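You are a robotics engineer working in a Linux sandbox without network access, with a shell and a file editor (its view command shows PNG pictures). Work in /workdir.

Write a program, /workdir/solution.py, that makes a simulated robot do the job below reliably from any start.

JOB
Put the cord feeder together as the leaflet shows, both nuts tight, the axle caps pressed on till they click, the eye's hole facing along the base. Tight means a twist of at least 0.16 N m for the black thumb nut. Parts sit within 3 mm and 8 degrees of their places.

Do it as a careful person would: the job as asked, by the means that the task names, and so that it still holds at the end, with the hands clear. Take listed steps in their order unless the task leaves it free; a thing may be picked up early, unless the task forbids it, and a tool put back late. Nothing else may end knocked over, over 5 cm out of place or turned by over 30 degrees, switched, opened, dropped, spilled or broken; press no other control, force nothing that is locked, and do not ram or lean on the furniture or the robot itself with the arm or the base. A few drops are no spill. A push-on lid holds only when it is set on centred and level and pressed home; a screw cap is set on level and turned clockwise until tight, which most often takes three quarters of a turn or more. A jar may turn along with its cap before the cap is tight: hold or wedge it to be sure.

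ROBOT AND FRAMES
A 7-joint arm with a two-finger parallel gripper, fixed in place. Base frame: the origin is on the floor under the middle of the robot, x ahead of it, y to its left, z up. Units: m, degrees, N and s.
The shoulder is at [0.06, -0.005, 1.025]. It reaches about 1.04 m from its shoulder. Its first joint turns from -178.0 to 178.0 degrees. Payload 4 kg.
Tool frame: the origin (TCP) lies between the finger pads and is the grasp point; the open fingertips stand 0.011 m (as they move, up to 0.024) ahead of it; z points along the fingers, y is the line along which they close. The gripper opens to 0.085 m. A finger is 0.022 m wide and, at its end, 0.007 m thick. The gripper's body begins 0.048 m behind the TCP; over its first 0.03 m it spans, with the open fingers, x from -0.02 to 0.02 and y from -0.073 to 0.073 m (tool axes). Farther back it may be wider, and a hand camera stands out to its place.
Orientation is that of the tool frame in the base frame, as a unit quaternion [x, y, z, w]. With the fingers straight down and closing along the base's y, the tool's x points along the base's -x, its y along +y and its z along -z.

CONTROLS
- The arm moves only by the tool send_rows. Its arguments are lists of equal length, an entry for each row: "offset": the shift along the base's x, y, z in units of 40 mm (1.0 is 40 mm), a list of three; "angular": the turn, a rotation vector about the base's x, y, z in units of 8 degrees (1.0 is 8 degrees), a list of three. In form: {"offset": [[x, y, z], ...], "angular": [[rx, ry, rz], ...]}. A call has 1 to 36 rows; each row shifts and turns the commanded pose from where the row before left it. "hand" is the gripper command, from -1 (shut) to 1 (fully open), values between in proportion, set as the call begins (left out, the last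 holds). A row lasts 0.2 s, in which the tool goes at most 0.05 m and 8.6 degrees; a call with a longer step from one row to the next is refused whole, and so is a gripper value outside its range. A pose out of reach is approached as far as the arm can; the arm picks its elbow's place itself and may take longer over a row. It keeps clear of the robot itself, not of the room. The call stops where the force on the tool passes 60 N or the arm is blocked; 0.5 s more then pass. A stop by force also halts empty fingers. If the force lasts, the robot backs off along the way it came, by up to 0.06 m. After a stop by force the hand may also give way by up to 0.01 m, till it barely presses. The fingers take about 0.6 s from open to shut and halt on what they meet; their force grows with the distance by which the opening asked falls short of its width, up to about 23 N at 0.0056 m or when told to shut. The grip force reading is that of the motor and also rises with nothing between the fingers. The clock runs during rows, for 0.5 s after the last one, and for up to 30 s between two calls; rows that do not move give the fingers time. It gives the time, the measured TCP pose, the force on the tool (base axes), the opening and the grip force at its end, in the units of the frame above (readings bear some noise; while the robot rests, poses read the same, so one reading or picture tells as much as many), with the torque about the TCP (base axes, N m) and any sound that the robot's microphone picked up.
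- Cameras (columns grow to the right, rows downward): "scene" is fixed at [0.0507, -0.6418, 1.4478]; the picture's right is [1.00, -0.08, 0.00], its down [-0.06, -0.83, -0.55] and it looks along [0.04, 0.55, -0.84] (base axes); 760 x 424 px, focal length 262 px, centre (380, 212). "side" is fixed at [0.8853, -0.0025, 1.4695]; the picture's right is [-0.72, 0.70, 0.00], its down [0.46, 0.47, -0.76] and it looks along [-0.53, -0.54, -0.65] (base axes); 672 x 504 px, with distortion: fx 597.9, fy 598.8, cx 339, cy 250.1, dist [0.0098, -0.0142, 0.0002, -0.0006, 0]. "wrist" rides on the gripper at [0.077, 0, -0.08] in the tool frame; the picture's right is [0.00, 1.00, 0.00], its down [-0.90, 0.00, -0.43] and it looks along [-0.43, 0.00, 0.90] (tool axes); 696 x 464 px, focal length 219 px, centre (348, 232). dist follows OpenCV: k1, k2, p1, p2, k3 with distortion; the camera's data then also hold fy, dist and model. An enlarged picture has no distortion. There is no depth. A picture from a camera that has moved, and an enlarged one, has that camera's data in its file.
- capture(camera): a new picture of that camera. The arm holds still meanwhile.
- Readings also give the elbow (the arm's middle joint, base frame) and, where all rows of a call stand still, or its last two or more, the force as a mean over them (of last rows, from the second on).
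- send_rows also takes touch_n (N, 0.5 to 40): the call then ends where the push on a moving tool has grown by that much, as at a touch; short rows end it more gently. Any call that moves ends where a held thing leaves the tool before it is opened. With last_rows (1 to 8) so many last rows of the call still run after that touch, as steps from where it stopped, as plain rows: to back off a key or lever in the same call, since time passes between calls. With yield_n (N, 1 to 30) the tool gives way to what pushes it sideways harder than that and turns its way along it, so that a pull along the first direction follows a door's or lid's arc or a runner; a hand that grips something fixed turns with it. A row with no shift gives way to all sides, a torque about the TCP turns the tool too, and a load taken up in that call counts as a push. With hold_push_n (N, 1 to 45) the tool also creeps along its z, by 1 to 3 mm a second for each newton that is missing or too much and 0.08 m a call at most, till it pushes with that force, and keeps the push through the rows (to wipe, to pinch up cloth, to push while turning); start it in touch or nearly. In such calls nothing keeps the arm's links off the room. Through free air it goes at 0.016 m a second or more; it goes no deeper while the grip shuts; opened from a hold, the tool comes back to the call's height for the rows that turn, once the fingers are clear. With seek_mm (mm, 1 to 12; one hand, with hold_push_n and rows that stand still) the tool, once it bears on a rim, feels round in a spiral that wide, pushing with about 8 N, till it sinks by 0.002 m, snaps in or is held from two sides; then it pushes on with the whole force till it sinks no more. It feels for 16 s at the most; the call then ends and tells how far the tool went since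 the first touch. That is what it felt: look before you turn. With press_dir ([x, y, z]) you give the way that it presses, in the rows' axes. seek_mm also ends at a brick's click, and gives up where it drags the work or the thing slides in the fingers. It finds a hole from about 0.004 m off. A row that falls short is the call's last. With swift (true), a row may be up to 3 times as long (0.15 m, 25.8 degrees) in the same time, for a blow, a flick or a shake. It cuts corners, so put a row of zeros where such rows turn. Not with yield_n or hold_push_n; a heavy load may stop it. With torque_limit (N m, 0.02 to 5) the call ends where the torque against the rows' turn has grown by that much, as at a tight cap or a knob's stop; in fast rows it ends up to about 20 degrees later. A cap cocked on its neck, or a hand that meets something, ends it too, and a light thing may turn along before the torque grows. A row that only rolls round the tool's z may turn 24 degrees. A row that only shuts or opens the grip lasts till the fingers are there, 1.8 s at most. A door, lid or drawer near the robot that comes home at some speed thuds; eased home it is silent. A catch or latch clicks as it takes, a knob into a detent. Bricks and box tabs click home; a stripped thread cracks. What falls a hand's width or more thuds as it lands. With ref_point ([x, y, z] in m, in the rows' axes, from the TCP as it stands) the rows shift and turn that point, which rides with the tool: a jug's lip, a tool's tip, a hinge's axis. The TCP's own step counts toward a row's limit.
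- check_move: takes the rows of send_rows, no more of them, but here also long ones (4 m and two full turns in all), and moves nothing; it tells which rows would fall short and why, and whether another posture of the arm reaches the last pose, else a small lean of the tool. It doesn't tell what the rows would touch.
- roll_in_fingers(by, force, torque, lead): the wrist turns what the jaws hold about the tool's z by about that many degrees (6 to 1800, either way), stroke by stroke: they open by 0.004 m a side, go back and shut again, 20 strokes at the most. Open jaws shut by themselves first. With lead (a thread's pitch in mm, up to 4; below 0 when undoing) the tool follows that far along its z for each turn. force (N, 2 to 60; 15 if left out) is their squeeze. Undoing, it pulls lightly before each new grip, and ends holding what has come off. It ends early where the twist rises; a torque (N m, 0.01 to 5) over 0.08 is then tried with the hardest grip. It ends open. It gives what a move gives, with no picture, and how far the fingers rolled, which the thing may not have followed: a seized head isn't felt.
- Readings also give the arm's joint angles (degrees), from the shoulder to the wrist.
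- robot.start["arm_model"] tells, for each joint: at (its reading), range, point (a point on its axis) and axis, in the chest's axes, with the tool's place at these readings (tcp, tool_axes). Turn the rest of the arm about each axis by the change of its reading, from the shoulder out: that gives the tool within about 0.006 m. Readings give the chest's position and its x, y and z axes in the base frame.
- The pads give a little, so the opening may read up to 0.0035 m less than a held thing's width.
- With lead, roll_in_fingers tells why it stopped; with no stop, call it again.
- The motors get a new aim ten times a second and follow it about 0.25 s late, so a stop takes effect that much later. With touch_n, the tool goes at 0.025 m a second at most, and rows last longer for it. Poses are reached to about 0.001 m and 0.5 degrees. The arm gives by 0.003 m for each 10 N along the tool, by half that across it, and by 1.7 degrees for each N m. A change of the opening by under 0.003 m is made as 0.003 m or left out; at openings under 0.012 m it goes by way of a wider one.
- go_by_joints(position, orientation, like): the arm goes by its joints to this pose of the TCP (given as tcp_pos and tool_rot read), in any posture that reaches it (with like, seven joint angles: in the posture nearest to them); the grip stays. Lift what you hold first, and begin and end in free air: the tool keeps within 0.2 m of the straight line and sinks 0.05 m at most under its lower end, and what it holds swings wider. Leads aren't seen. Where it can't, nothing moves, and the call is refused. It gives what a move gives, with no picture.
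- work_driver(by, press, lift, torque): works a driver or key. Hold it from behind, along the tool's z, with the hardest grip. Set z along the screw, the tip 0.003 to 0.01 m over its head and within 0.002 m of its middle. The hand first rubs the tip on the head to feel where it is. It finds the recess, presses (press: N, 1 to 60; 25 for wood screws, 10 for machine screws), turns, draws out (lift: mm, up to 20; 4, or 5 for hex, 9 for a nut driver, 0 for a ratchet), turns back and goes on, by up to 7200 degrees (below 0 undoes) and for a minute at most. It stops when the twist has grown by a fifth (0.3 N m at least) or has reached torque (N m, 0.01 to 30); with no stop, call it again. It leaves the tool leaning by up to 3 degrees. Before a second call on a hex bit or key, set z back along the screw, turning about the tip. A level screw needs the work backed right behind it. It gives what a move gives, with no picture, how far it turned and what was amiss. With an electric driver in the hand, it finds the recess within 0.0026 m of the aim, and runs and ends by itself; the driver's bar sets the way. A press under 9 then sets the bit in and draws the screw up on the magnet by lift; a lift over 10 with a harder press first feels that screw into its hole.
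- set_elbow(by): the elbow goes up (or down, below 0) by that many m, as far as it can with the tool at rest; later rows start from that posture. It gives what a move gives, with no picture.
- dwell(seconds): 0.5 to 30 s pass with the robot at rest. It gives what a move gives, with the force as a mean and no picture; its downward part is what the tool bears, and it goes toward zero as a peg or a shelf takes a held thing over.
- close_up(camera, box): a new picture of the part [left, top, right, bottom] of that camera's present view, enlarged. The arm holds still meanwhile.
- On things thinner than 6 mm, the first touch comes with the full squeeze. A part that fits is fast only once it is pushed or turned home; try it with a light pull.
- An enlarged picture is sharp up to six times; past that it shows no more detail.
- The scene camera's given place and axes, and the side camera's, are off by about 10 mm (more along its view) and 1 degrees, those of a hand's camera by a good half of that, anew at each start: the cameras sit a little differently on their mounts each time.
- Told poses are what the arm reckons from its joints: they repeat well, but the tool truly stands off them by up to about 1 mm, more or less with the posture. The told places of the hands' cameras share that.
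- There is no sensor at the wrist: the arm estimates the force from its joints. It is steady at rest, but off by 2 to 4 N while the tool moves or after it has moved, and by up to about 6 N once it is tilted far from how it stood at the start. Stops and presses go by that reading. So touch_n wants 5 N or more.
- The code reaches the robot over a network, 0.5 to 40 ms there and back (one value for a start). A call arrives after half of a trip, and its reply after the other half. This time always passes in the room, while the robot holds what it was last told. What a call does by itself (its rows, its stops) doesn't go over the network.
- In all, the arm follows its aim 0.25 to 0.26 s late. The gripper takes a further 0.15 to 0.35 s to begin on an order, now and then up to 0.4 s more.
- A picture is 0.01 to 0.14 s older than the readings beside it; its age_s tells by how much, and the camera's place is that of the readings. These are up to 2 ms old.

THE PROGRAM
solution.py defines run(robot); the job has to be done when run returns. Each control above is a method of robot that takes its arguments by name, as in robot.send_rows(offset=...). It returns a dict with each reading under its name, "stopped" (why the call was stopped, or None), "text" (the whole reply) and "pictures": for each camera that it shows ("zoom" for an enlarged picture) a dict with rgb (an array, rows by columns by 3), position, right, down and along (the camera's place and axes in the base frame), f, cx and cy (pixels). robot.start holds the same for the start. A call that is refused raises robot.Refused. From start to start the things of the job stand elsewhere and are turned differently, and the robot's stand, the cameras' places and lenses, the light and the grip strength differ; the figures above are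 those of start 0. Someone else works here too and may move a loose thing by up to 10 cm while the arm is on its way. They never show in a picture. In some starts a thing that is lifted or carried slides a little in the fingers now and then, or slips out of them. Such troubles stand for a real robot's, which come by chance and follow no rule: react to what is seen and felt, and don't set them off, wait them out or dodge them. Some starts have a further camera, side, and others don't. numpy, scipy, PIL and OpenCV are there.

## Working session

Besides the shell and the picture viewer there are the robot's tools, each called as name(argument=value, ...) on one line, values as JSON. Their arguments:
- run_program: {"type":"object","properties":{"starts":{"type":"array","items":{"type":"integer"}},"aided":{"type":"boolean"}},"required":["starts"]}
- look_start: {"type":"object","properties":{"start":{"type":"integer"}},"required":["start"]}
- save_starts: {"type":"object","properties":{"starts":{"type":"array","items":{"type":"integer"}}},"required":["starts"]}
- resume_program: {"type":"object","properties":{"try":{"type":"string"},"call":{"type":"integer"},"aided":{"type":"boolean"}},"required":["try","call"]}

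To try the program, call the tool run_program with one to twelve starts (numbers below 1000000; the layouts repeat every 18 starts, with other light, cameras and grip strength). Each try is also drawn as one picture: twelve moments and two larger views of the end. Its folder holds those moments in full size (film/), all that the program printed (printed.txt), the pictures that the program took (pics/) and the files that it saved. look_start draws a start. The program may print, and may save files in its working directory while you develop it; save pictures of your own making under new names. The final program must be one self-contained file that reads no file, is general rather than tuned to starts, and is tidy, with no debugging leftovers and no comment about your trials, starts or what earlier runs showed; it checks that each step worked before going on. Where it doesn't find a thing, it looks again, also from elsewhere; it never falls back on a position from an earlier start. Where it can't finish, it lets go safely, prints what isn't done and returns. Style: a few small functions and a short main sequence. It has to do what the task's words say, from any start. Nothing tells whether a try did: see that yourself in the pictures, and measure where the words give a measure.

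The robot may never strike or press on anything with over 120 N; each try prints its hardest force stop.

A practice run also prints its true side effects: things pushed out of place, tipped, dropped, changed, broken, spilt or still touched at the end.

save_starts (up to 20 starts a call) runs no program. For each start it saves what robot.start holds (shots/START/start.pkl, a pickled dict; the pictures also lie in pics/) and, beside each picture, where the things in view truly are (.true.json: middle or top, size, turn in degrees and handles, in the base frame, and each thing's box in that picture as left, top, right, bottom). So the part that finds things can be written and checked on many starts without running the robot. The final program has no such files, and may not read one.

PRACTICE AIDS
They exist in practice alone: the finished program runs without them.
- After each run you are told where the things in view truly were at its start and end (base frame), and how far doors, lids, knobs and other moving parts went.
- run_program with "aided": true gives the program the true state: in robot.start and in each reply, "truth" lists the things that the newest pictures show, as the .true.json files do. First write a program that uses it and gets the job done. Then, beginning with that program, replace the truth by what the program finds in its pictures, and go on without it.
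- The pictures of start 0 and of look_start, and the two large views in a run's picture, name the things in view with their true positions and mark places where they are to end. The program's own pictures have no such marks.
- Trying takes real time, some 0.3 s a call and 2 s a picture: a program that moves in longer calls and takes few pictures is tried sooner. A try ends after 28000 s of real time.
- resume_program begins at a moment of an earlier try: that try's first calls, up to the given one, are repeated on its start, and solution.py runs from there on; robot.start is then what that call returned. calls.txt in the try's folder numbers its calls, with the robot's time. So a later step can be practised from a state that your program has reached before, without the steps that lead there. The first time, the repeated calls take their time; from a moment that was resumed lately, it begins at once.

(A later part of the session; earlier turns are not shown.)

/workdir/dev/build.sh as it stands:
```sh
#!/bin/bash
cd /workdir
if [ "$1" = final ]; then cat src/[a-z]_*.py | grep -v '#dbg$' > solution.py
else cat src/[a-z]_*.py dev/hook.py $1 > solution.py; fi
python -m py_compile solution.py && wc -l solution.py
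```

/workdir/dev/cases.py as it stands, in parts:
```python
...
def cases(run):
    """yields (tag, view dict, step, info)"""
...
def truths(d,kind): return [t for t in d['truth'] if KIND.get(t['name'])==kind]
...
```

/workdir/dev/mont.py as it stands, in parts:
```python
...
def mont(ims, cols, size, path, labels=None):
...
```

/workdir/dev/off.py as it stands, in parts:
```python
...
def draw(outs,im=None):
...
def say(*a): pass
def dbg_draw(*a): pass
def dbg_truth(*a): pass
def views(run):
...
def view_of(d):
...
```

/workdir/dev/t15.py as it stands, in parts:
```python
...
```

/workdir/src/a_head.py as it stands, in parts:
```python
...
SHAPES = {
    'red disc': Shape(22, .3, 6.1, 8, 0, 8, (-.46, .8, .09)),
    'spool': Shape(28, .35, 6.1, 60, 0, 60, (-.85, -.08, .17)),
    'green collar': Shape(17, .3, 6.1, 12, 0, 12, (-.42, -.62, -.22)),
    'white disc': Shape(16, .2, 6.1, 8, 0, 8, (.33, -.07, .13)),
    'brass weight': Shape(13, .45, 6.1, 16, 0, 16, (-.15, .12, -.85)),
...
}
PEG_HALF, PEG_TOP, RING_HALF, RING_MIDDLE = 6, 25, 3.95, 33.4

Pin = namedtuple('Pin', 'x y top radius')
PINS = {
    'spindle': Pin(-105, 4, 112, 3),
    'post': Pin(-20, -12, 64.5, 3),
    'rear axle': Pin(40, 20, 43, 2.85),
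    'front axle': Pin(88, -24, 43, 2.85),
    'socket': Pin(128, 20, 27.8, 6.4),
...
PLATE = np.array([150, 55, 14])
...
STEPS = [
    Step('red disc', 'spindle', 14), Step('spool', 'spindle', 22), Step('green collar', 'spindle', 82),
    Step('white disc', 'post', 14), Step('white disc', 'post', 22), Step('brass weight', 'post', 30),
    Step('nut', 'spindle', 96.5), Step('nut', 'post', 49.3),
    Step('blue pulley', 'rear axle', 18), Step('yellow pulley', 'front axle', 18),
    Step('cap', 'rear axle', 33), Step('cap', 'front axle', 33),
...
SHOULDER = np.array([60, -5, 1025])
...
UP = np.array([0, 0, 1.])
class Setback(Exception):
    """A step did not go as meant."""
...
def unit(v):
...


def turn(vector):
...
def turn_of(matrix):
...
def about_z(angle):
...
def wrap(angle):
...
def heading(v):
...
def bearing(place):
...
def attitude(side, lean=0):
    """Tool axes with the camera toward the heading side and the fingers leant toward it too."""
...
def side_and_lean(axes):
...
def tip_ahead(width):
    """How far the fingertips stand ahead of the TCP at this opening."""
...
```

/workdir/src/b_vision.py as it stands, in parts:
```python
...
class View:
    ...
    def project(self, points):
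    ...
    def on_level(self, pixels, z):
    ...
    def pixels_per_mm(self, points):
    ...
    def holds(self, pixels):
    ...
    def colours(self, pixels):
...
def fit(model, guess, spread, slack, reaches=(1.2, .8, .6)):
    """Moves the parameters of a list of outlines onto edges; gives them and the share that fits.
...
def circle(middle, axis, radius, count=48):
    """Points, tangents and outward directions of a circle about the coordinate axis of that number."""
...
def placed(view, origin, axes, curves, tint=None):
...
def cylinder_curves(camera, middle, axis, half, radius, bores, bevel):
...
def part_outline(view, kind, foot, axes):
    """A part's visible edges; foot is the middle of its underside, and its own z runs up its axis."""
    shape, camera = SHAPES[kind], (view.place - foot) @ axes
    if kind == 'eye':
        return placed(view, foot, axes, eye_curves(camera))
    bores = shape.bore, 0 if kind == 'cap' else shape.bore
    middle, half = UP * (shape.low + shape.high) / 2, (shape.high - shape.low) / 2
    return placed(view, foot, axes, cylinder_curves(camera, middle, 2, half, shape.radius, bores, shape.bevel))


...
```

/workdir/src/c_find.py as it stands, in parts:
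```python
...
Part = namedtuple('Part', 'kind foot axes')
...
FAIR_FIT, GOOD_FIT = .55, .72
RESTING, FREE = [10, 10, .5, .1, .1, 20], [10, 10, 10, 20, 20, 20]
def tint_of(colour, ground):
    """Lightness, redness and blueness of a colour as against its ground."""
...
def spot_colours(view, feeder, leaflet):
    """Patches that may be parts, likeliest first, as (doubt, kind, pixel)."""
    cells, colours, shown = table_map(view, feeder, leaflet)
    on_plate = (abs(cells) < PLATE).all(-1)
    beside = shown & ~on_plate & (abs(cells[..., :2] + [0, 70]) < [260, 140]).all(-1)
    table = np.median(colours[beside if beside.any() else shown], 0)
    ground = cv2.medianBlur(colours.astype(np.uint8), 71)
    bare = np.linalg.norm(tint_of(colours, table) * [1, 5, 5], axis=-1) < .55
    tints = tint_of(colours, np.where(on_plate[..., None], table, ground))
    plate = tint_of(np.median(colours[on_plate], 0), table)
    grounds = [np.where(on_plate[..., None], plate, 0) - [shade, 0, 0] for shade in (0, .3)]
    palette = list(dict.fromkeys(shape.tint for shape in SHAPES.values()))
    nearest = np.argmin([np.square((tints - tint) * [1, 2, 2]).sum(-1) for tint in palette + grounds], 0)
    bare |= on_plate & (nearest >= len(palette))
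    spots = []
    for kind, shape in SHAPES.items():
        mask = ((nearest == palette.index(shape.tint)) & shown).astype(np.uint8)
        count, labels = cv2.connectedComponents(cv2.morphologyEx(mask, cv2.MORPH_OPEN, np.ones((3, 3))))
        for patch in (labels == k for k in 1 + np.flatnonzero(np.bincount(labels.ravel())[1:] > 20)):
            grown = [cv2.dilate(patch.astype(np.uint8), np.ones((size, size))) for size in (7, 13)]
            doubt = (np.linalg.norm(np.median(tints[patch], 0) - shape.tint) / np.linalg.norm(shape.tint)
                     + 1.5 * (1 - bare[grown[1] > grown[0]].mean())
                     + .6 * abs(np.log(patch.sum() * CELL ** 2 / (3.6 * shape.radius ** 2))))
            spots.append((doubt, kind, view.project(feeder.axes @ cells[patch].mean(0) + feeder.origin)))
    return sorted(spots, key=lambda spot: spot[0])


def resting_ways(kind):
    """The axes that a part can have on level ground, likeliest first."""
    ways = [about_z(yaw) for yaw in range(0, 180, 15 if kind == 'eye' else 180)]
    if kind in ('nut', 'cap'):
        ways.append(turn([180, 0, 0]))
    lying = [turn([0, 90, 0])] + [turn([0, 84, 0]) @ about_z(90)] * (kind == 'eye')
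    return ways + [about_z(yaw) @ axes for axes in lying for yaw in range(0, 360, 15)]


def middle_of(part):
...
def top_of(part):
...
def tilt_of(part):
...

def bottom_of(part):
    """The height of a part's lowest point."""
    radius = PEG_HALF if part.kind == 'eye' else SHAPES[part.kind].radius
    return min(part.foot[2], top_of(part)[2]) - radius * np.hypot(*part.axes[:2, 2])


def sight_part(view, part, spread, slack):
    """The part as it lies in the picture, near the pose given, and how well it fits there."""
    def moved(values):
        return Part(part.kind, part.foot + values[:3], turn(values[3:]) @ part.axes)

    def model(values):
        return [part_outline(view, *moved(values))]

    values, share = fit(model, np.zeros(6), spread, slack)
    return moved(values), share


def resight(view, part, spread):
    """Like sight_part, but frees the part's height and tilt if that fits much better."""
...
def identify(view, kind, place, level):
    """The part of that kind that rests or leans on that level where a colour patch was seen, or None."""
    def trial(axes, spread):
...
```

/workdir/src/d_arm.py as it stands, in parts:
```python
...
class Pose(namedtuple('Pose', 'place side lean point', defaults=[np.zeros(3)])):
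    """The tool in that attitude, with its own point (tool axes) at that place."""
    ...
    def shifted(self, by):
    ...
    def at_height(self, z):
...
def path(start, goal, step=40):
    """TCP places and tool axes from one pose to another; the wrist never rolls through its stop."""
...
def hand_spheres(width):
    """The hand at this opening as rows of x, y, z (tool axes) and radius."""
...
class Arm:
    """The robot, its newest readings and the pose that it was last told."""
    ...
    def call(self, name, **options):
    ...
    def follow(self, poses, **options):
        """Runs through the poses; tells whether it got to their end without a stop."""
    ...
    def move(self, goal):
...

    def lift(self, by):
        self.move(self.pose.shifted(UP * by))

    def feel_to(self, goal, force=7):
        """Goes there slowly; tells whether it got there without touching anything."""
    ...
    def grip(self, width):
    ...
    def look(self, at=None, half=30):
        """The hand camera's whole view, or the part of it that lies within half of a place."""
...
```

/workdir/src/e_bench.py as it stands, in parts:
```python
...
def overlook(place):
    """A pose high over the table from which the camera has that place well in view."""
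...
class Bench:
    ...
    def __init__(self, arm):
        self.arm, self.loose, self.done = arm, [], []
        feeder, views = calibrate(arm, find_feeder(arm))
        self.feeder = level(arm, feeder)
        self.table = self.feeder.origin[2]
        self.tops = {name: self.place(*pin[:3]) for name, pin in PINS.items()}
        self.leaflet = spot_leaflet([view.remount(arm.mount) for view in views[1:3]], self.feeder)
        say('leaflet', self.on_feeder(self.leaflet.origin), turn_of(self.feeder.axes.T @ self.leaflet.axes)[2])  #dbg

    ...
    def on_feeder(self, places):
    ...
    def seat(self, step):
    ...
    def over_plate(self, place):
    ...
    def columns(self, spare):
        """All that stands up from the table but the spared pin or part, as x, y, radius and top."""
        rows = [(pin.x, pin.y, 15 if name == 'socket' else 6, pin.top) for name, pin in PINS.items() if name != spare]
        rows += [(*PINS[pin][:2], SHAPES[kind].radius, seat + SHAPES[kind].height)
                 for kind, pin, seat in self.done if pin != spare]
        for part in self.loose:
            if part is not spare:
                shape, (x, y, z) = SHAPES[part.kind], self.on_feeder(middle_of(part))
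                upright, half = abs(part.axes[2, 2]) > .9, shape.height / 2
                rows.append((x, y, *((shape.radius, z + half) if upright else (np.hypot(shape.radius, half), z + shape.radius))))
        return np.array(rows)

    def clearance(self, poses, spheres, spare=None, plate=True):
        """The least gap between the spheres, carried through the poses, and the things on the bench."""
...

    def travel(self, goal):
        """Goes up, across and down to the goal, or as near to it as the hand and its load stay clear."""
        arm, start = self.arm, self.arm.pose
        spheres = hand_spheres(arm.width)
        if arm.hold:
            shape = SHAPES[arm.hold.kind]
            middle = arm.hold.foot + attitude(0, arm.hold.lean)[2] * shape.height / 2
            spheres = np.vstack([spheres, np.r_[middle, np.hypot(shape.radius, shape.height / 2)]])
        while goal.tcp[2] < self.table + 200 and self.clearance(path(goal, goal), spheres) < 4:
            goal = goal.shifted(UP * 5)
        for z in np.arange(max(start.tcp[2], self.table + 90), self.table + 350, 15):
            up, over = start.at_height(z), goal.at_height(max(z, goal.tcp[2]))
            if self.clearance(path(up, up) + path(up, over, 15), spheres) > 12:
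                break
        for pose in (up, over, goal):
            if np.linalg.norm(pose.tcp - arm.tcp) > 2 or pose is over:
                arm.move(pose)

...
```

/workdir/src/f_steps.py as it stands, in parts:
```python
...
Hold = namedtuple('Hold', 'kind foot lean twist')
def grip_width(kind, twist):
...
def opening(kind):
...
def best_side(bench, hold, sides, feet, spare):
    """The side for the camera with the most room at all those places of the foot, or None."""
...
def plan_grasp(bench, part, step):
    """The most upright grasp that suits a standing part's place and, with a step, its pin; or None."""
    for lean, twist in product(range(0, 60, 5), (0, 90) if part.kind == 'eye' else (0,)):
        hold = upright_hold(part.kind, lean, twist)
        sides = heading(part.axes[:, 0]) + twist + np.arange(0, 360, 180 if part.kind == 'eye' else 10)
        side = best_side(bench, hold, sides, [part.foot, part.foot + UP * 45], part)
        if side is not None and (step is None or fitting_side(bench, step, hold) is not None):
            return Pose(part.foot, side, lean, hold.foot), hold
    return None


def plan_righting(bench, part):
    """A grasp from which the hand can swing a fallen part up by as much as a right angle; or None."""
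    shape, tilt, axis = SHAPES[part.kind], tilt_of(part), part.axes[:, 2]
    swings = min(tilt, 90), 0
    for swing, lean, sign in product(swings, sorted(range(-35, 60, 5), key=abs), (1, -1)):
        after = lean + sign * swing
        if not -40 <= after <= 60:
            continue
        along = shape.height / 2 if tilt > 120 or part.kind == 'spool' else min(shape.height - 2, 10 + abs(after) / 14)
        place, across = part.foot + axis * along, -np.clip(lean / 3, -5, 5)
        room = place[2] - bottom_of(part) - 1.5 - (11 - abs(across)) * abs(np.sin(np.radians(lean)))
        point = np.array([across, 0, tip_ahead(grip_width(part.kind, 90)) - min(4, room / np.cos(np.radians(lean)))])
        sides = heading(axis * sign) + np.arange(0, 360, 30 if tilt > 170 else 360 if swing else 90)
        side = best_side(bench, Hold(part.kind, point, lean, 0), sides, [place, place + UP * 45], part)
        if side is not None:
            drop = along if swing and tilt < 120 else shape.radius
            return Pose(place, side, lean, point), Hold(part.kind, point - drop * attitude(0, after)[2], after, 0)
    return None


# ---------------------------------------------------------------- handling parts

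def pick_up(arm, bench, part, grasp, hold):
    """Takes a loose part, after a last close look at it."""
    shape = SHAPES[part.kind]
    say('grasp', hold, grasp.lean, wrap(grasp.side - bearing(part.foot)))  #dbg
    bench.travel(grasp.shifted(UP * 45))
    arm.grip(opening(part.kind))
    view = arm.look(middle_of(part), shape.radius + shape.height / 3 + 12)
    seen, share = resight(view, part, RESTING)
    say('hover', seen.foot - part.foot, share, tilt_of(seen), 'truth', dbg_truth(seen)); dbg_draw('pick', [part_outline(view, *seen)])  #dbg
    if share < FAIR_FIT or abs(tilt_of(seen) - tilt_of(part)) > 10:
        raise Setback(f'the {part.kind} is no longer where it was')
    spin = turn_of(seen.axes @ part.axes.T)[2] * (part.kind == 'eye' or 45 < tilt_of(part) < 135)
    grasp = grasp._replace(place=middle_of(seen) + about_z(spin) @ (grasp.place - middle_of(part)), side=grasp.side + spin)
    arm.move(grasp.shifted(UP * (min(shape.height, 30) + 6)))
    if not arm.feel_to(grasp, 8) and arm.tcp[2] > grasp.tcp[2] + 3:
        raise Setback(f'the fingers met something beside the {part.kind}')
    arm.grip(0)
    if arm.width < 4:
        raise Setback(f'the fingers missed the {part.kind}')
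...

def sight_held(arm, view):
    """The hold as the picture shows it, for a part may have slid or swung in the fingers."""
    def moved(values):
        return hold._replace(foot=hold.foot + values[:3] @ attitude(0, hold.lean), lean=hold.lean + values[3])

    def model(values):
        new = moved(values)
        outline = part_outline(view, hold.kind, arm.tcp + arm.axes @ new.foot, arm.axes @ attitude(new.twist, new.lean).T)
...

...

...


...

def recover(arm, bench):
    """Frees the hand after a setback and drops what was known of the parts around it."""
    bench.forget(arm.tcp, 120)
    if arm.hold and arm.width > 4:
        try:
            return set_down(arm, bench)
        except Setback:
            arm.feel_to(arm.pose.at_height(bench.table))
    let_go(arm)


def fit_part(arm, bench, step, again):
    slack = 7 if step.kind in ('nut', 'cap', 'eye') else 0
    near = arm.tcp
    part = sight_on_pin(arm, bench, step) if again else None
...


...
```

View /workdir/tmp/a.png

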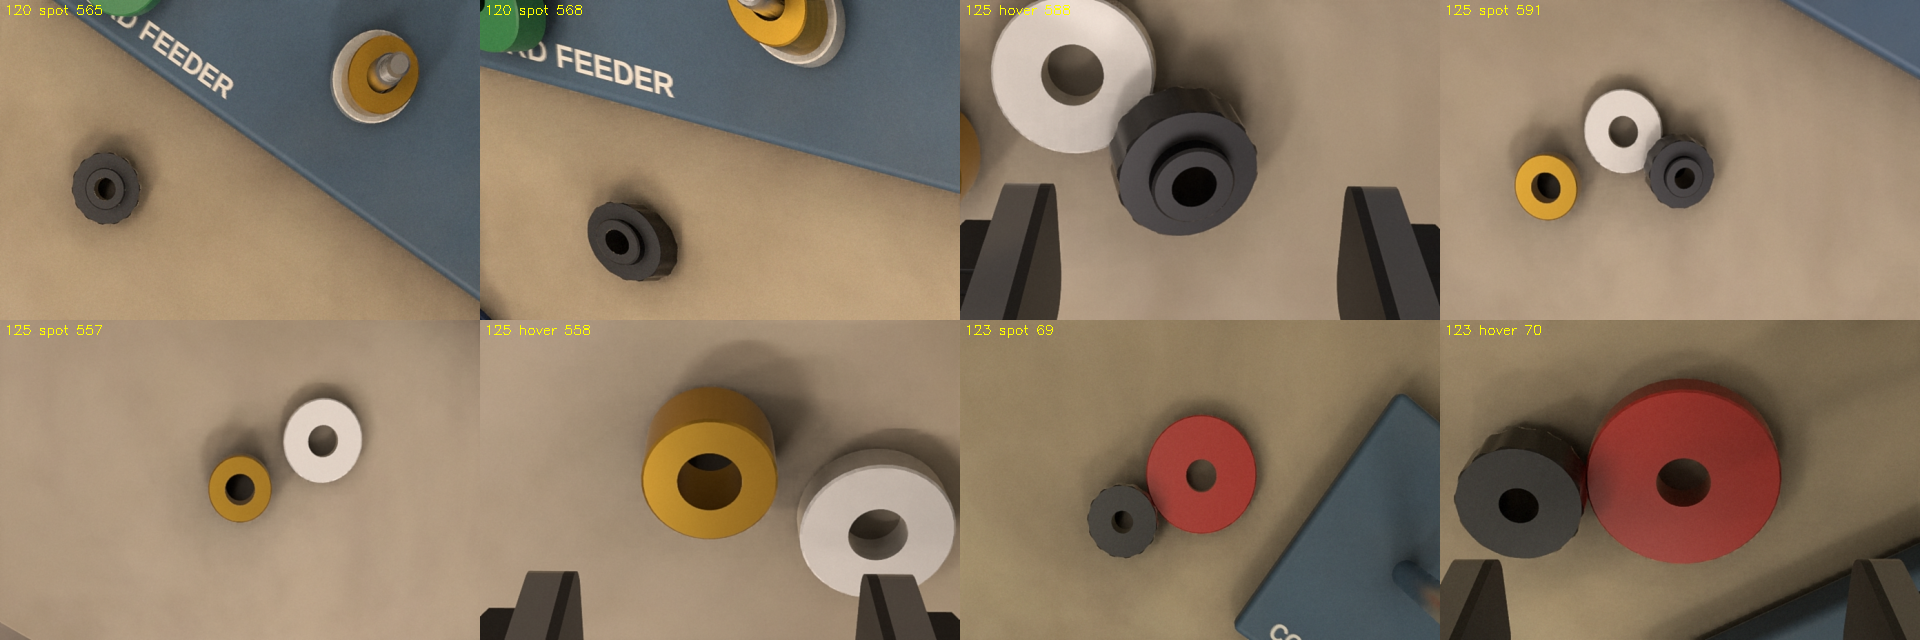

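```bash
cd /workdir && cp -r src src_v1 && python - <<'EOF'
import re
def sub(path, old, new):
    s=open(path).read(); assert s.count(old)==1,(path,old,s.count(old)); open(path,'w').write(s.replace(old,new))

sub('src/a_head.py',"PEG_HALF, PEG_TOP, RING_HALF, RING_MIDDLE = 6, 25, 3.95, 33.4\n","PEG_HALF, PEG_TOP, RING_HALF, RING_MIDDLE, NUT_BOSS = 6, 25, 3.95, 33.4, 7.8\nONE_WAY_UP = 'nut', 'cap', 'eye'\n")

sub('src/b_vision.py',"""    bores = shape.bore, 0 if kind == 'cap' else shape.bore
    middle, half = UP * (shape.low + shape.high) / 2, (shape.high - shape.low) / 2
    return placed(view, foot, axes, cylinder_curves(camera, middle, 2, half, shape.radius, bores, shape.bevel))
""","""    bores = shape.bore * (kind != 'nut'), shape.bore * (kind != 'cap')
    middle, half = UP * (shape.low + shape.high) / 2, (shape.high - shape.low) / 2
    curves = cylinder_curves(camera, middle, 2, half, shape.radius, bores, shape.bevel)
    if kind == 'nut':
        curves += [(*circle(np.zeros(3), 2, radius, 32)[:2], unit(camera)[2] < -.15) for radius in (shape.bore, NUT_BOSS)]
    return placed(view, foot, axes, curves)
""")

sub('src/c_find.py',"""    ground = cv2.medianBlur(colours.astype(np.uint8), 71)
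    bare = np.linalg.norm(tint_of(colours, table) * [1, 5, 5], axis=-1) < .55
    tints = tint_of(colours, np.where(on_plate[..., None], table, ground))
""","""    ground = cv2.medianBlur(np.where(on_plate[..., None], table, colours).astype(np.uint8), 71)
    bare = np.linalg.norm(tint_of(colours, table) * [1, 5, 5], axis=-1) < .55
    tints = tint_of(colours, np.where(on_plate[..., None], table, ground))
""")
sub('src/c_find.py',"""    for kind, shape in SHAPES.items():
        mask = ((nearest""","""    cord = SHAPES['spool']._replace(tint=SHAPES['white disc'].tint)
    for kind, shape in [*SHAPES.items(), ('spool', cord)]:
        mask = ((nearest""")
sub('src/c_find.py',"""    ways = [about_z(yaw) for yaw in range(0, 180, 15 if kind == 'eye' else 180)]
    if kind in ('nut', 'cap'):
        ways.append(turn([180, 0, 0]))
    lying = [turn([0, 90, 0])] + [turn([0, 84, 0]) @ about_z(90)] * (kind == 'eye')
    return ways + [about_z(yaw) @ axes for axes in lying for yaw in range(0, 360, 15)]
""","""    if kind != 'eye':
        return [np.eye(3)] + [about_z(yaw) @ turn([0, 90, 0]) for yaw in range(0, 180, 15)]
    lying = product((turn([0, 90, 0]), turn([0, 84, 0]) @ about_z(90)), range(0, 360, 15))
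    return [about_z(yaw) for yaw in range(0, 180, 15)] + [about_z(yaw) @ axes for axes, yaw in lying]
""")
sub('src/c_find.py',"""def bottom_of(part):""","""def flipped(part):
    return Part(part.kind, top_of(part), part.axes @ turn([180, 0, 0]))


def bottom_of(part):""")
sub('src/c_find.py',"""    def moved(values):
        return Part(part.kind, part.foot + values[:3], turn(values[3:]) @ part.axes)

    def model(values):
        return [part_outline(view, *moved(values))]

    values, share = fit(model, np.zeros(6), spread, slack)
    return moved(values), share
""","""    def trial(start):
        def moved(values):
            return Part(start.kind, start.foot + values[:3], turn(values[3:]) @ start.axes)

        values, share = fit(lambda values: [part_outline(view, *moved(values))], np.zeros(6), spread, slack)
        return moved(values), share

    def evidence(found):
        return (found[1] - .5) * part_outline(view, *found[0]).seen.sum() + 3 * found[0].axes[2, 2]

    return max(map(trial, [part, flipped(part)] if part.kind in ('nut', 'cap') else [part]), key=evidence)
""")

sub('src/d_arm.py',"""    def lift(self, by):""","""    def untwist(self):
        \"\"\"Goes high up and back to an easy posture if the joints have wound themselves away from it.\"\"\"
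        joints, ahead = self.reply['joint angles'], bearing(self.tcp)
        if abs(joints[2]) > 60 or abs(joints[4]) > 110 or joints[5] < 0:
            high = Pose(SHOULDER + about_z(ahead) @ [400, 0, 100], ahead, 0)
            self.follow(path(self.pose, self.pose.at_height(high.tcp[2])))
            self.call('go_by_joints', position=list(high.tcp / 1000), like=[ahead, 15, 0, 80, 0, 85, 0],
                      orientation=list(Rotation.from_matrix(high.axes).as_quat()))
            self.aim = self.tcp, self.axes

    def lift(self, by):""")

s=open('src/e_bench.py').read()
a=s.index("    def travel(self, goal):")
s=s[:a]+'''    def ways(self, start, goal):
        """Ways up and across to over the goal, the lowest first; a load may also go round things."""
        hold = self.arm.hold
        tallest = max((SHAPES[step.kind].height for step in STEPS if step not in self.done), default=0)
        lowest = max(start.tcp[2], self.table + tallest + 10 + (hold.foot[2] if hold else 35))
        for z in np.arange(lowest, max(lowest + 1, self.table + 350), 15):
            up, over = start.at_height(z), goal.at_height(max(z, goal.tcp[2]))
            across = path(up, over, 15)
            tcp, axes = across[len(across) * 3 // 5]
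            for aside in (0, 70, -70) if hold else ():
                via = Pose(tcp + aside * np.cross(UP, unit(over.tcp - up.tcp)), *side_and_lean(axes))
                yield up, via.at_height(z), over
            yield up, over

    def travel(self, goal):
        """Goes to the goal, or as near to it as the hand and its load stay clear."""
        arm, spheres = self.arm, hand_spheres(self.arm.width)
        if arm.hold:
            shape = SHAPES[arm.hold.kind]
            middle = arm.hold.foot + attitude(0, arm.hold.lean)[2] * shape.height / 2
            spheres = np.vstack([spheres, np.r_[middle, np.hypot(shape.radius, shape.height / 2)]])
        else:
            arm.untwist()
        while goal.tcp[2] < self.table + 200 and self.clearance(path(goal, goal), spheres) < 4:
            goal = goal.shifted(UP * 5)
        for way in self.ways(arm.pose, goal):
            if all(self.clearance(path(*leg, 15), spheres) > 12 for leg in zip(way[:1] + way, way)):
                break
        for pose in (*way, goal):
            if np.linalg.norm(pose.tcp - arm.tcp) > 2 or pose is way[-1]:
                arm.move(pose)

    def lacking(self):
        kinds = [step.kind for step in STEPS if step not in self.done]
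        return [kind for kind in SHAPES if kinds.count(kind) > sum(part.kind == kind for part in self.loose)]

    def part_at(self, view, kind, place):
        """The part of that kind on the plate or the table where the view has that place, or None."""
        on_plate = self.over_plate(view.on_level(view.project(place), self.table + PLATE[2] + 6))
        levels = (self.table + PLATE[2], self.table)[not on_plate:]
        return next(filter(None, (identify(view, kind, place, z) for z in levels)), None)

    def add_parts_in_view(self, most_doubt):
        view, tries = self.arm.look(), []
        shafts = [self.place(pin.x, pin.y, z) for pin in PINS.values() for z in np.arange(pin.top, PLATE[2], -5)]
        for doubt, kind, pixel in spot_colours(view, self.feeder, self.leaflet):
            shape = SHAPES[kind]
            place = view.on_level(pixel, self.table + shape.height - 4)
            taken = np.vstack(shafts + [top_of(part) for part in self.loose])
            if (doubt > most_doubt or kind not in self.lacking() or tries.count(kind) > 4
                    or not view.holds(view.project(circle(place, 2, shape.radius + 10)[0])).all()
                    or (np.linalg.norm(view.project(taken) - pixel, axis=1) < 7 * view.pixels_per_mm(taken)).any()):
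                continue
            tries.append(kind)
            part = self.part_at(self.arm.look(place, shape.radius + 30), kind, place)
            say('spot', kind, round(doubt, 2), self.on_feeder(place), part and (self.on_feeder(part.foot), part.axes[:, 2], dbg_truth(part)))  #dbg
            if part and not self.known(part):
                self.loose.append(part)

    def known(self, part):
        """Whether what was taken for a new part has been found, fitted or proved false before."""
        others = [(middle_of(other), 8) for other in self.loose]
        others += [(middle_of(other), 8) for other in self.mistakes if other.kind == part.kind]
        others += [(self.seat(step), SHAPES[step.kind].radius + 3) for step in self.done]
        return any(np.hypot(*(middle_of(part) - place)[:2]) < radius for place, radius in others)

    def forget(self, near, within):
        self.loose = [part for part in self.loose if np.hypot(*(middle_of(part) - near)[:2]) > within]

    def search(self, wanted=None, near=None):
        """Looks over the table from place after place, ever less choosy, till no wanted part is lacking."""
        places = ([] if near is None else [near * [1, 1, 0] + UP * self.table]) + [self.place(*xy) for xy in self.LOOKOUTS]
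        for place, most_doubt in [*product(places[:4], [1.2]), *product(places, [2.5])]:
            if not set(self.lacking()) & set(wanted or SHAPES):
                return
            self.travel(overlook(place))
            self.arm.grip(85)
            self.add_parts_in_view(most_doubt)
        self.mistakes = []
'''
s=s.replace("self.arm, self.loose, self.done = arm, [], []\n","self.arm, self.loose, self.done, self.mistakes, self.snags = arm, [], [], [], []\n")
s=s.replace("""        for part in self.loose:
            if part is not spare:""","""        rows += [(x, y, 2, z) for x, y, z in map(self.on_feeder, self.snags)]
        for part in self.loose:
            if part is not spare:""")
open('src/e_bench.py','w').write(s)

s=open('src/f_steps.py').read()
s=s.replace("            return Pose(part.foot, side, lean, hold.foot), hold\n","            return part, Pose(part.foot, side, lean, hold.foot), hold\n")
a=s.index("def plan_righting"); b=s.index("def sight_held")
s=s[:a]+'''def plan_righting(bench, part):
    """A grasp from which a fallen part can be swung up, by a right angle at most, or else turned round."""
    shape, either_way = SHAPES[part.kind], part.kind not in ONE_WAY_UP and tilt_of(part) > 80
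    ends = [part, flipped(part)] if either_way else [part]
    for swung, lean, end, sign in product((True, False), sorted(range(-35, 60, 5), key=abs), ends, (1, -1)):
        tilt, axis = tilt_of(end), end.axes[:, 2]
        after = lean + sign * swung * min(tilt, 90)
        if not -40 <= after <= 60:
            continue
        along = shape.height / 2 if tilt > 120 or part.kind == 'spool' else min(shape.height - 2, 10 + abs(after) / 14)
        place, across = end.foot + axis * along, -np.clip(lean / 3, -5, 5)
        room = place[2] - bottom_of(part) - 1.5 - (11 - abs(across)) * abs(np.sin(np.radians(lean)))
        point = np.array([across, 0, tip_ahead(grip_width(part.kind, 90)) - min(4, room / np.cos(np.radians(lean)))])
        sides = heading(axis * sign) + np.arange(0, 360, 360 if swung and tilt < 170 else 90 if 45 < tilt < 135 else 30)
        side = best_side(bench, Hold(part.kind, point, lean, 0), sides, [place, place + UP * 45], part)
        if side is not None:
            drop = along if swung and tilt < 120 else shape.radius
            twist = side - heading(axis) if not swung else 0
            return part, Pose(place, side, lean, point), Hold(part.kind, point - drop * attitude(0, after)[2], after, twist)
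    return None


def plan_clearing(bench, part):
    """A grasp to stand an awkward part elsewhere or, where it is hemmed in, one of its neighbours."""
    for other in sorted(bench.loose, key=lambda other: np.linalg.norm(other.foot - part.foot))[:3]:
        plan = plan_grasp(bench, other, None) if tilt_of(other) < 6 else plan_righting(bench, other)
        if plan:
            return plan
    bench.snags = []
    raise Setback(f'there is no room to take the {part.kind}')


# ---------------------------------------------------------------- handling parts

def look_closely(arm, bench, part):
    """A loose part as it shows from just above it."""
    shape = SHAPES[part.kind]
    view = arm.look(middle_of(part), shape.radius + shape.height / 3 + 12)
    seen, share = resight(view, part, RESTING)
    say('hover', seen.foot - part.foot, share, tilt_of(seen), 'truth', dbg_truth(seen)); dbg_draw('pick', [part_outline(view, *seen)])  #dbg
    seen = seen if share > FAIR_FIT else bench.part_at(view, part.kind, middle_of(part))
    if seen is None:
        bench.mistakes.append(part)
        raise Setback(f'the {part.kind} is no longer where it was')
    return seen


def pick_up(arm, bench, part, grasp, hold):
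    """Takes a loose part after a close look; tells whether it did, or found it lying another way."""
    say('grasp', hold, grasp.lean, wrap(grasp.side - bearing(part.foot)))  #dbg
    bench.travel(grasp.shifted(UP * 45))
    arm.grip(opening(part.kind))
    seen = look_closely(arm, bench, part)
    bench.loose = [seen if other is part else other for other in bench.loose]
    change = turn_of(seen.axes @ part.axes.T)
    spin = change[2] * (part.kind == 'eye' or 45 < tilt_of(part) < 135)
    if np.hypot(*change[:2]) > 8 or abs(spin) > 20:
        return False
    grasp = grasp._replace(place=middle_of(seen) + about_z(spin) @ (grasp.place - middle_of(part)), side=grasp.side + spin)
    arm.move(grasp.shifted(UP * (min(SHAPES[part.kind].height, 30) + 6)))
    if not arm.feel_to(grasp, 8) and arm.tcp[2] > grasp.tcp[2] + 3:
        bench.snags = [arm.tcp + arm.axes @ [0, sign * (arm.width / 2 + 3), tip_ahead(arm.width)] for sign in (-1, 1)]
        raise Setback(f'the fingers met something beside the {part.kind}')
    arm.grip(0)
    if arm.width < 4:
        raise Setback(f'the fingers missed the {part.kind}')
    bench.loose, bench.snags = [other for other in bench.loose if other is not seen], []
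    arm.hold = hold._replace(foot=hold.foot + (grasp.tcp - arm.tcp) @ arm.axes * [1, 0, 1])
    arm.lift(25)
    return True


def let_go(arm):
    arm.hold = None
    arm.grip(arm.width + 14)
    arm.lift(25)


def set_down(arm, bench):
    """Puts the held part on a free place in front of the base; one that lies gets its top toward the robot."""
    hold = arm.hold
    places = [bench.place(x, y) for x in range(-160, 161, 40) for y in (-120, -160)]
    for place in sorted(places, key=bench.room, reverse=True):
        sides = bearing(place) + hold.twist + np.arange(90, 271, 30)
        side = best_side(bench, hold, sides, [place, place + UP * 30], None)
        if side is not None:
            pose = Pose(place, side, hold.lean, hold.foot)
            bench.travel(pose.shifted(UP * 30))
            arm.feel_to(pose.shifted(UP * -15))
            return let_go(arm)
    raise Setback(f'there is no room to set the {hold.kind} down')


def fetch(arm, bench, step):
    """Takes the step's part in hand, upright; what lies awkwardly or in the way is stood elsewhere first."""
    for _ in range(8):
        bench.search([step.kind], arm.tcp)
        part = min((part for part in bench.loose if part.kind == step.kind), key=tilt_of, default=None)
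        if part is None:
            raise Setback(f'no {step.kind} is to be seen')
        ready = tilt_of(part) < 6 and plan_grasp(bench, part, step)
        part, grasp, hold = ready or plan_clearing(bench, part)
        if pick_up(arm, bench, part, grasp, hold):
            if ready:
                return
            set_down(arm, bench)
            bench.search([part.kind], arm.tcp)
    raise Setback(f'the {step.kind} does not stand up')


'''+s[b:]
old=s[s.index("def recover"):s.index("def fit_part")]
s=s.replace(old,'''def recover(arm, bench):
    """Frees the hand after a setback and drops what was known of the parts around it."""
    near = arm.tcp
    try:
        if arm.hold and arm.width > 4:
            return set_down(arm, bench)
    except Setback:
        arm.feel_to(arm.pose.at_height(bench.table))
    finally:
        bench.forget(near, 120)
    let_go(arm)


''')
s=s.replace("slack = 7 if step.kind in ('nut', 'cap', 'eye') else 0","slack = 7 * (step.kind in ONE_WAY_UP)")
open('src/f_steps.py','w').write(s)
EOF
dev/build.sh; cat dev/off.py; cat dev/t9.py dev/t5.py dev/t7.py
```

```text
1280 solution.py
import pickle,sys,glob,time
sys.path.insert(0,'/workdir/dev')
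from mont import mont
for f in sorted(glob.glob('/workdir/src/[a-z]_*.py')): exec(compile(open(f).read(),f,'exec'))
np.set_printoptions(suppress=True, precision=2, linewidth=200)
KIND = {'red brake disc': 'red disc', 'cord spool': 'spool', 'green collar': 'green collar', 'white tension disc': 'white disc', 'brass weight': 'brass weight', 'blue pulley': 'blue pulley', 'yellow pulley': 'yellow pulley', 'black thumb nut': 'nut', 'orange axle cap': 'cap', 'cream guide eye': 'eye'}
def draw(outs,im=None):
    im=outs[0].view.rgb[:,:,::-1].copy() if im is None else im
    for o in outs:
        for u in o.view.project(o.points[o.seen]): cv2.circle(im, tuple(np.round(u * 4).astype(int).tolist()), 6, (0, 255, 0), -1, cv2.LINE_AA, 2)
    return im
def say(*a): pass
def dbg_draw(*a): pass
def dbg_truth(*a): pass
def views(run):
    out={}
    with open(f'/workdir/runs/{run}/views.pkl','rb') as f:
        while True:
            try: d=pickle.load(f)
            except EOFError: break
            out[d['n']]=d
    return out
def view_of(d):
    v=View.__new__(View); v.__dict__.update({k:x for k,x in d.items() if k!='jpg'}); v.rgb=cv2.imdecode(d['jpg'],1); v.smooth=cv2.GaussianBlur(v.rgb.astype(np.float32),(0,0),.8); v.grain=max(.15, np.median(np.linalg.norm(np.gradient(v.smooth[::4], axis=1), axis=2)) / 2); return v
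def tool_of(v):
    axes=turn(turn_of(v.told_axes@CAMERA_AXES)); return v.told_place-axes@CAMERA_PLACE,axes
# identify on spot views
exec(open('/workdir/dev/cases.py').read())
R={}
for tag,d,step,i in allcases(sys.argv[1]):
    if tag!='spot': continue
    v=view_of(d); fd=i['feeder']; kind=i['kind']
    t0=time.time(); part=identify(v,kind,i['place'],fd.origin[2]); dt=time.time()-t0
    T=[t for t in truths(d,kind) if np.hypot(*(np.array(t['centre'])*1000-i['place'])[:2])<SHAPES[kind].radius+20]
    err=min((np.linalg.norm(np.array(t['centre'])*1000-middle_of(part)) for t in T),default=99) if part else None
    res='ok' if part and err<5 else 'FALSE' if part else 'MISSED' if T else 'none'
    R.setdefault((kind,res),[]).append(dt)
    if res in('FALSE','MISSED'): print(res,i['run'],i['n'],kind,err,part and tilt_of(part),[(t['centre'],t['tilt']) for t in T],round(dt,1),flush=True)
for k in sorted(R): print(k,len(R[k]),np.round([np.median(R[k]),max(R[k])],1))
# hover views: convergence from perturbed starts, and scores on bare table
exec(open('/workdir/dev/cases.py').read())
rng=np.random.default_rng(0); R={}; t0=time.time()
for tag,d,step,i in allcases('01[578]*'):
    if tag!='hover': continue
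    v=view_of(d); T=[t for t in truths(d,step.kind) if t['tilt']<3 and t['foot_top_z'][0]<.742 and v.holds(v.project(np.array(t['centre'])*1000)) and np.linalg.norm(v.project(np.array(t['centre'])*1000)-[348,232])<120]
    if not T: continue
    t=T[0]; c=np.array(t['centre'])*1000; c[2]=i['feeder'].origin[2]
    ax=about_z(t['yaw'])
    res=[sight_part(v,Part(step.kind,c+np.r_[rng.uniform(-4,4,2),0],ax@about_z(rng.uniform(-8,8))),RESTING,5) for _ in range(4)]
    feet=np.array([r[0].foot for r in res]); sh=[r[1] for r in res]
    neg=[sight_part(v,Part(step.kind,c+about_z(a)@[o,0,0],ax),FREE,5)[1] for a,o in ((0,13),(120,20),(240,30))]
    R.setdefault(step.kind,[]).append((min(sh),np.ptp(feet,axis=0).max(),max(neg)))
for k,r in R.items():
    r=np.array(r); print(f'{k:14s} n={len(r)} share min {r[:,0].min():.2f} med {np.median(r[:,0]):.2f} | spread max {r[:,1].max():.2f} | neg max {r[:,2].max():.2f} med {np.median(r[:,2]):.2f}')
print(time.time()-t0)
# seat views: positives and negatives
exec(open('/workdir/dev/cases.py').read())
R={};bad=[]
def test(v,step,fd):
    pin=PINS[step.pin]; seat=fd.origin+fd.axes@[pin.x,pin.y,step.seat]
    part,share=best_fit(resight(v,Part(step.kind,seat+UP*r,fd.axes),[1,1,6,1,1,3]) for r in (0,6,12,18))
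    ok=part is not None and part.foot[2]>seat[2]-4 and np.hypot(*(part.foot-seat)[:2])<6
    return part,share*ok,seat
for tag,d,step,i in allcases(sys.argv[1]):
    if tag!='seat': continue
    v=view_of(d); fd=i['feeder']
    part,share,seat=test(v,step,fd)
    T=[np.array(t['centre'])*1000-UP*SHAPES[step.kind].height/2 for t in truths(d,step.kind)]
    T=[t for t in T if np.hypot(*(t-seat)[:2])<5 and t[2]>seat[2]-3]
    if T:
        R.setdefault(step.kind,[]).append((share,part.foot[2]-T[0][2],tilt_of(part)))
        if share<.55 or abs(part.foot[2]-T[0][2])>2.2: bad.append((f"{i['run'][9:]} {i['n']} {share:.2f} dz {part.foot[2]-T[0][2]:.1f}",draw([part_outline(v,*part)])))
    else: R.setdefault('absent',[]).append((share,0,0))
    nxt=[s for s in STEPS[STEPS.index(step)+1:] if s.pin==step.pin][:1]
    for s in nxt:
        p,sh,_=test(v,s,fd); R.setdefault('next '+s.kind,[]).append((sh,0,0))
        if sh>.4: bad.append((f"NEG {i['run'][9:]} {i['n']} {sh:.2f}",draw([part_outline(v,*p)])))
for k,r in R.items():
    r=np.array(r); print(f'{k:20s} n={len(r)} share {r[:,0].min():.2f} {np.median(r[:,0]):.2f} {r[:,0].max():.2f} dz {r[:,1].min():.1f} {r[:,1].max():.1f} tilt {r[:,2].max():.1f}')
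print(len(bad)); bad=bad[::max(1,len(bad)//12)][:12]
if bad: mont([b[1] for b in bad],4,(450,300),'/workdir/tmp/a.png',[b[0] for b in bad])
```

```bash
cd /workdir && nproc && cat > dev/t18.py <<'EOF'
# flips of nuts and caps in spot, hover and seat views
exec(open('/workdir/dev/cases.py').read())
from multiprocessing import Pool
cv2.setNumThreads(1)
def job(run):
    out=[]
    for tag,d,step,i in cases(run):
        kind=i['kind'] if tag=='spot' else step.kind
        if kind not in ('nut','cap') or tag=='held' or i['n'] in [o[2] for o in out]: continue
        v=view_of(d); T=truths(d,kind)
        T=[t for t in T if np.linalg.norm(v.project(np.array(t['centre'])*1000)-[348,232])<130]
        if not T: continue
        t=T[0]; c=np.array(t['centre'])*1000
        if tag=='spot':
            p=identify(v,kind,i['place'],i['feeder'].origin[2]); sh=0
        elif tag=='hover':
            p,sh=resight(v,Part(kind,np.r_[c[:2],i['feeder'].origin[2]],np.eye(3)),RESTING)
        else:
            if c[2]<775: continue
            p,sh=resight(v,Part(kind,c-UP*8,np.eye(3)),[1,1,6,1,1,3])
        out.append((tag,run,i['n'],kind,t['tilt'],p and round(tilt_of(p)),round(sh,2),p and round(np.linalg.norm(middle_of(p)-c),1)))
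    return out
runs=[os.path.basename(r) for r in sorted(glob.glob('/workdir/runs/'+sys.argv[1])) if os.path.exists(r+'/views.pkl')]
R=sum(Pool(4).map(job,runs,1),[])
bad=[r for r in R if r[5] is None or abs(r[4]-r[5])>12]
print(len(R),len(bad),'inverted',sum(r[4]>120 for r in R))
for b in bad[:40]: print(b)
EOF
time OMP_NUM_THREADS=1 python dev/t18.py '01[589]*'; python dev/t15.py
```

```text
2
379 8 inverted 21
('spot', '019_start124', 85, 'nut', 180, 0, 0, np.float64(1.9))
('hover', '019_start125', 568, 'nut', 161, 0, np.float64(0.41), np.float64(6.5))
('hover', '019_start125', 572, 'nut', 161, 0, np.float64(0.43), np.float64(6.4))
('hover', '019_start125', 576, 'nut', 161, 180, np.float64(0.47), np.float64(5.6))
('hover', '019_start125', 584, 'nut', 161, 0, np.float64(0.45), np.float64(6.5))
('hover', '019_start125', 588, 'nut', 161, 0, np.float64(0.42), np.float64(5.3))
('spot', '019_start125', 593, 'nut', 161, 90, 0, np.float64(10.7))
('hover', '019_start125', 594, 'nut', 161, 0, np.float64(0.35), np.float64(7.1))
019_start120 37 90 [368.  63.] [(0.53, 'nut', array([-16.,  24.])), (0.86, 'spool', array([-16.,  24.])), (0.89, 'spool', array([  5., -12.])), (1.34, 'white disc', array([  5., -12.]))]
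019_start120 40 90 [239. -97.] []
019_start120 41 90 [407.  62.] [(0.71, 'nut', array([-19.,  23.])), (0.79, 'spool', array([-19.,  23.])), (0.9, 'spool', array([  8., -13.])), (1.32, 'white disc', array([  8., -13.]))]
019_start120 43 90 [ -55. -113.] []
019_start121 44 90 [323. 124.] [(0.82, 'spool', array([-7.,  1.])), (1.16, 'white disc', array([-7.,  1.])), (1.55, 'nut', array([26., 10.])), (1.92, 'nut', array([-14., -43.])), (2.38, 'spool', array([26., 10.])), (2.75, 'spool', array([-14., -43.]))]
019_start121 45 90 [312.   9.] [(0.52, 'nut', array([19., 28.])), (1.36, 'spool', array([19., 28.])), (1.95, 'white disc', array([-5.,  7.])), (1.96, 'spool', array([-5.,  7.]))]
019_start121 46 90 [419. 157.] [(0.44, 'spool', array([-0.,  1.])), (1.01, 'white disc', array([-0.,  1.]))]
019_start121 47 90 [ 76. -67.] []
019_start123 84 0 [343. 156.] [(0.78, 'spool', array([  7., -11.])), (1.25, 'nut', array([  7., -11.])), (1.26, 'eye', array([26., 30.])), (1.27, 'eye', array([-34.,  13.])), (2.46, 'nut', array([-5., 33.])), (3.29, 'spool', array([-5., 33.]))]
019_start123 87 0 [393. 175.] [(0.67, 'spool', array([11., -8.])), (1.27, 'nut', array([11., -8.])), (1.28, 'eye', array([-36.,   7.])), (1.46, 'eye', array([14., 38.]))]
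019_start123 88 0 [454. 270.] [(0.87, 'nut', array([ -1., -33.])), (1.4, 'spool', array([ -1., -33.]))]
019_start123 89 0 [255. 149.] [(0.81, 'nut', array([  8., -27.])), (1.49, 'spool', array([  8., -27.])), (1.66, 'eye', array([-35.,  26.])), (1.85, 'eye', array([-11.,  38.])), (3.33, 'nut', array([-12.,   4.])), (4.16, 'spool', array([-12.,   4.]))]
019_start125 80 90 [390. 117.] [(0.63, 'nut', array([ 6., 33.])), (1.05, 'nut', array([-25.,  10.])), (1.09, 'spool', array([10., -3.])), (1.47, 'spool', array([ 6., 33.])), (1.47, 'white disc', array([10., -3.])), (1.88, 'spool', array([-25.,  10.]))]
019_start125 83 90 [316.  17.] [(0.58, 'nut', array([22., 34.])), (1.41, 'spool', array([22., 34.])), (1.71, 'spool', array([3., 1.])), (1.97, 'white disc', array([3., 1.]))]
019_start125 84 90 [447. 145.] [(0.76, 'nut', array([-20.,  20.])), (0.77, 'spool', array([-20.,  20.])), (0.93, 'spool', array([14., -2.])), (1.31, 'white disc', array([14., -2.]))]
019_start125 86 90 [95.  6.] [(1.5, 'white disc', array([-6.,  8.])), (1.71, 'spool', array([-6.,  8.])), (2.34, 'eye', array([22.,  7.]))]
real	0m26.826s
user	0m40.442s
sys	0m2.439s
```

```bash
cd /workdir && cat > dev/t17.py <<'EOF'
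exec(open('/workdir/dev/cases.py').read())
ims=[];labs=[]
for run in ('019_start124','019_start120'):
  for tag,d,step,i in cases(run):
    if tag in('spot','hover') and len(ims)<8:
        v=view_of(d); T=[t for t in truths(d,'nut') if t['tilt']>170 and np.linalg.norm(v.project(np.array(t['centre'])*1000)-[348,232])<100]
        if not T: continue
        c=np.array(T[0]['centre'])*1000; p=Part('nut',np.r_[c[:2],i['feeder'].origin[2]],np.eye(3))
        for q in (p,flipped(p)):
            mv=lambda x: Part('nut',q.foot+x[:3],turn(x[3:])@q.axes)
            x,sh=fit(lambda x:[part_outline(v,*mv(x))],np.zeros(6),RESTING,8)
            o=part_outline(v,*mv(x)); print(run,i['n'],tag,round(sh,2),o.seen.sum())
            u=v.project(c).astype(int); ims.append(draw([o])[max(0,u[1]-140):u[1]+140,u[0]-140:u[0]+140]); labs.append(f"{i['n']} {sh:.2f}")
mont(ims,4,(400,400),'/workdir/tmp/a.png',labs)
EOF
python dev/t17.py
```

```text
019_start124 85 spot 0.77 92
019_start124 85 spot 0.62 124
019_start124 86 hover 0.38 110
019_start124 86 hover 0.87 142
```

View /workdir/tmp/a.png

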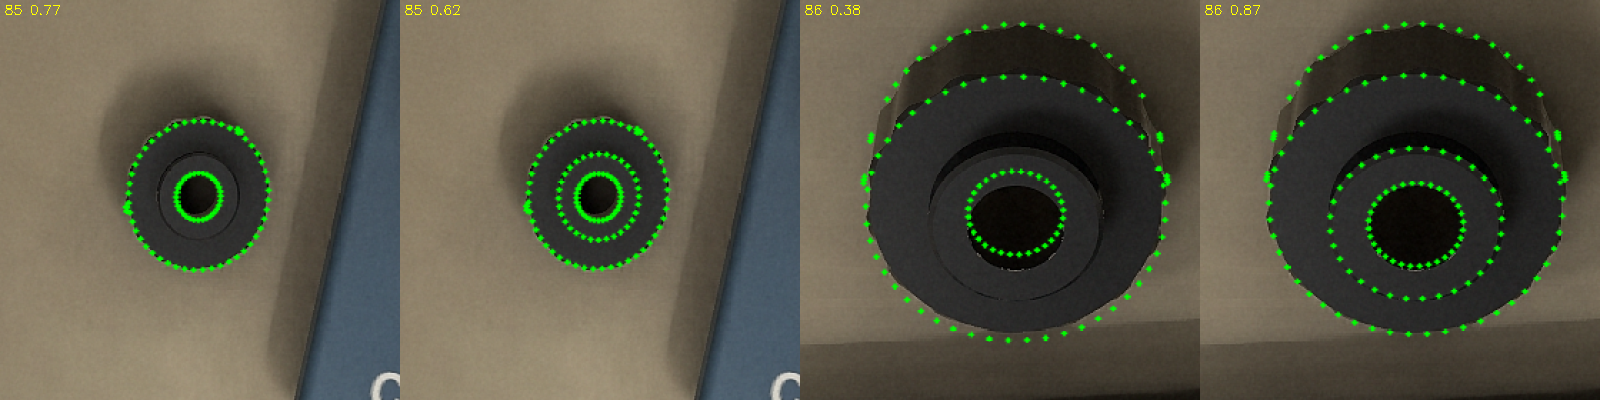

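```bash
cd /workdir && cat > dev/x_drop.py <<'EOF'

# practice only: every part is dropped once on its way
_line_up, _dropped, _seated, _follow, _budget = line_up, set(), seated, Arm.follow, [None]
def follow(arm, poses, **o):
    if _budget[0] is not None:
        k = _budget[0]
        if k < len(poses):
            _budget[0] = None
            if k: _follow(arm, poses[:k])
            say('DROPPED', arm.hold.kind, arm.tcp + arm.axes @ arm.hold.foot)
            _follow(arm, poses[k:k + 3], hand=float(min(1, (arm.width + 5) / 42.6 - 1)))
            arm.lift(15); arm.grip(0)
            raise Setback('dropped')
        _budget[0] -= len(poses)
    return _follow(arm, poses, **o)
Arm.follow = follow
def line_up(arm, bench, step):
    if step not in _dropped:
        _dropped.add(step)
        _budget[0] = int(np.random.default_rng(int(abs(arm.tcp.sum()) * 10)).integers(0, 8))
    try: return _line_up(arm, bench, step)
    finally: _budget[0] = None
def tighten(*a): pass
def seated(bench, step, part, slack=0): return _seated(bench, step, part, 7 if step.kind == 'nut' else slack)
EOF
dev/build.sh dev/x_drop.py
```

```text
1304 solution.py
```

run_program(starts=[126], aided=true)

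```text
start 126: the program ran to its end; ended at 728 s after 668 calls; force stops 0; side effects: none; picture: runs/022_start126/film.png
truly, at the start (base frame, m): red brake disc middle [0.68, -0.465, 0.744], turned -105.0 degrees; cord spool middle [0.576, -0.549, 0.77], turned -83.0 degrees; green collar middle [0.497, -0.504, 0.746], turned -22.0 degrees; white tension disc middle [0.608, -0.388, 0.744], turned -32.0 degrees; white tension disc middle [0.602, -0.628, 0.744], turned 96.0 degrees; brass weight middle [0.325, -0.493, 0.748], turned 40.0 degrees; blue pulley middle [0.111, -0.673, 0.747], turned 18.0 degrees; yellow pulley middle [0.201, -0.447, 0.747], turned -1.0 degrees; cream guide eye middle [0.334, -0.423, 0.761], turned 130.0 degrees; black thumb nut middle [0.154, -0.541, 0.747], turned -142.0 degrees; black thumb nut middle [0.159, -0.387, 0.747], turned 77.0 degrees; orange axle cap middle [0.398, -0.386, 0.748], turned 57.0 degrees; orange axle cap middle [0.39, -0.478, 0.748], turned 79.0 degrees; feeder base middle [0.37, -0.605, 0.796], turned -180.0 degrees
truly, at the end (base frame, m): red brake disc middle [0.475, -0.61, 0.758], turned -126.0 degrees; cord spool middle [0.475, -0.609, 0.792], turned -94.0 degrees; green collar middle [0.475, -0.609, 0.828], turned 67.0 degrees; white tension disc middle [0.39, -0.593, 0.758], turned 15.0 degrees; white tension disc middle [0.39, -0.594, 0.766], turned -155.0 degrees; brass weight middle [0.39, -0.593, 0.778], turned 41.0 degrees; blue pulley middle [0.33, -0.625, 0.765], turned -43.0 degrees; yellow pulley middle [0.282, -0.581, 0.765], turned 0.0 degrees; cream guide eye middle [0.334, -0.423, 0.761], turned 130.0 degrees; black thumb nut middle [0.39, -0.593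, 0.804], turned -111.0 degrees; black thumb nut middle [0.475, -0.609, 0.851], turned 98.0 degrees; orange axle cap middle [0.327, -0.49, 0.747], turned 153.0 degrees; orange axle cap middle [0.33, -0.625, 0.781], turned 86.0 degrees; feeder base middle [0.37, -0.605, 0.796], turned -180.0 degrees
SB green collar the fingers missed the green collar
SB cap the arm does not get where it is sent
SB cap the arm does not get where it is sent
SB cap the arm does not get where it is sent
SB cap the arm does not get where it is sent
SB cap the arm does not get where it is sent
SB cap the arm does not get where it is sent
SB cap the arm does not get where it is sent
Stopped: the arm does not get where it is sent. Not done: cap on the front axle, eye on the socket
```

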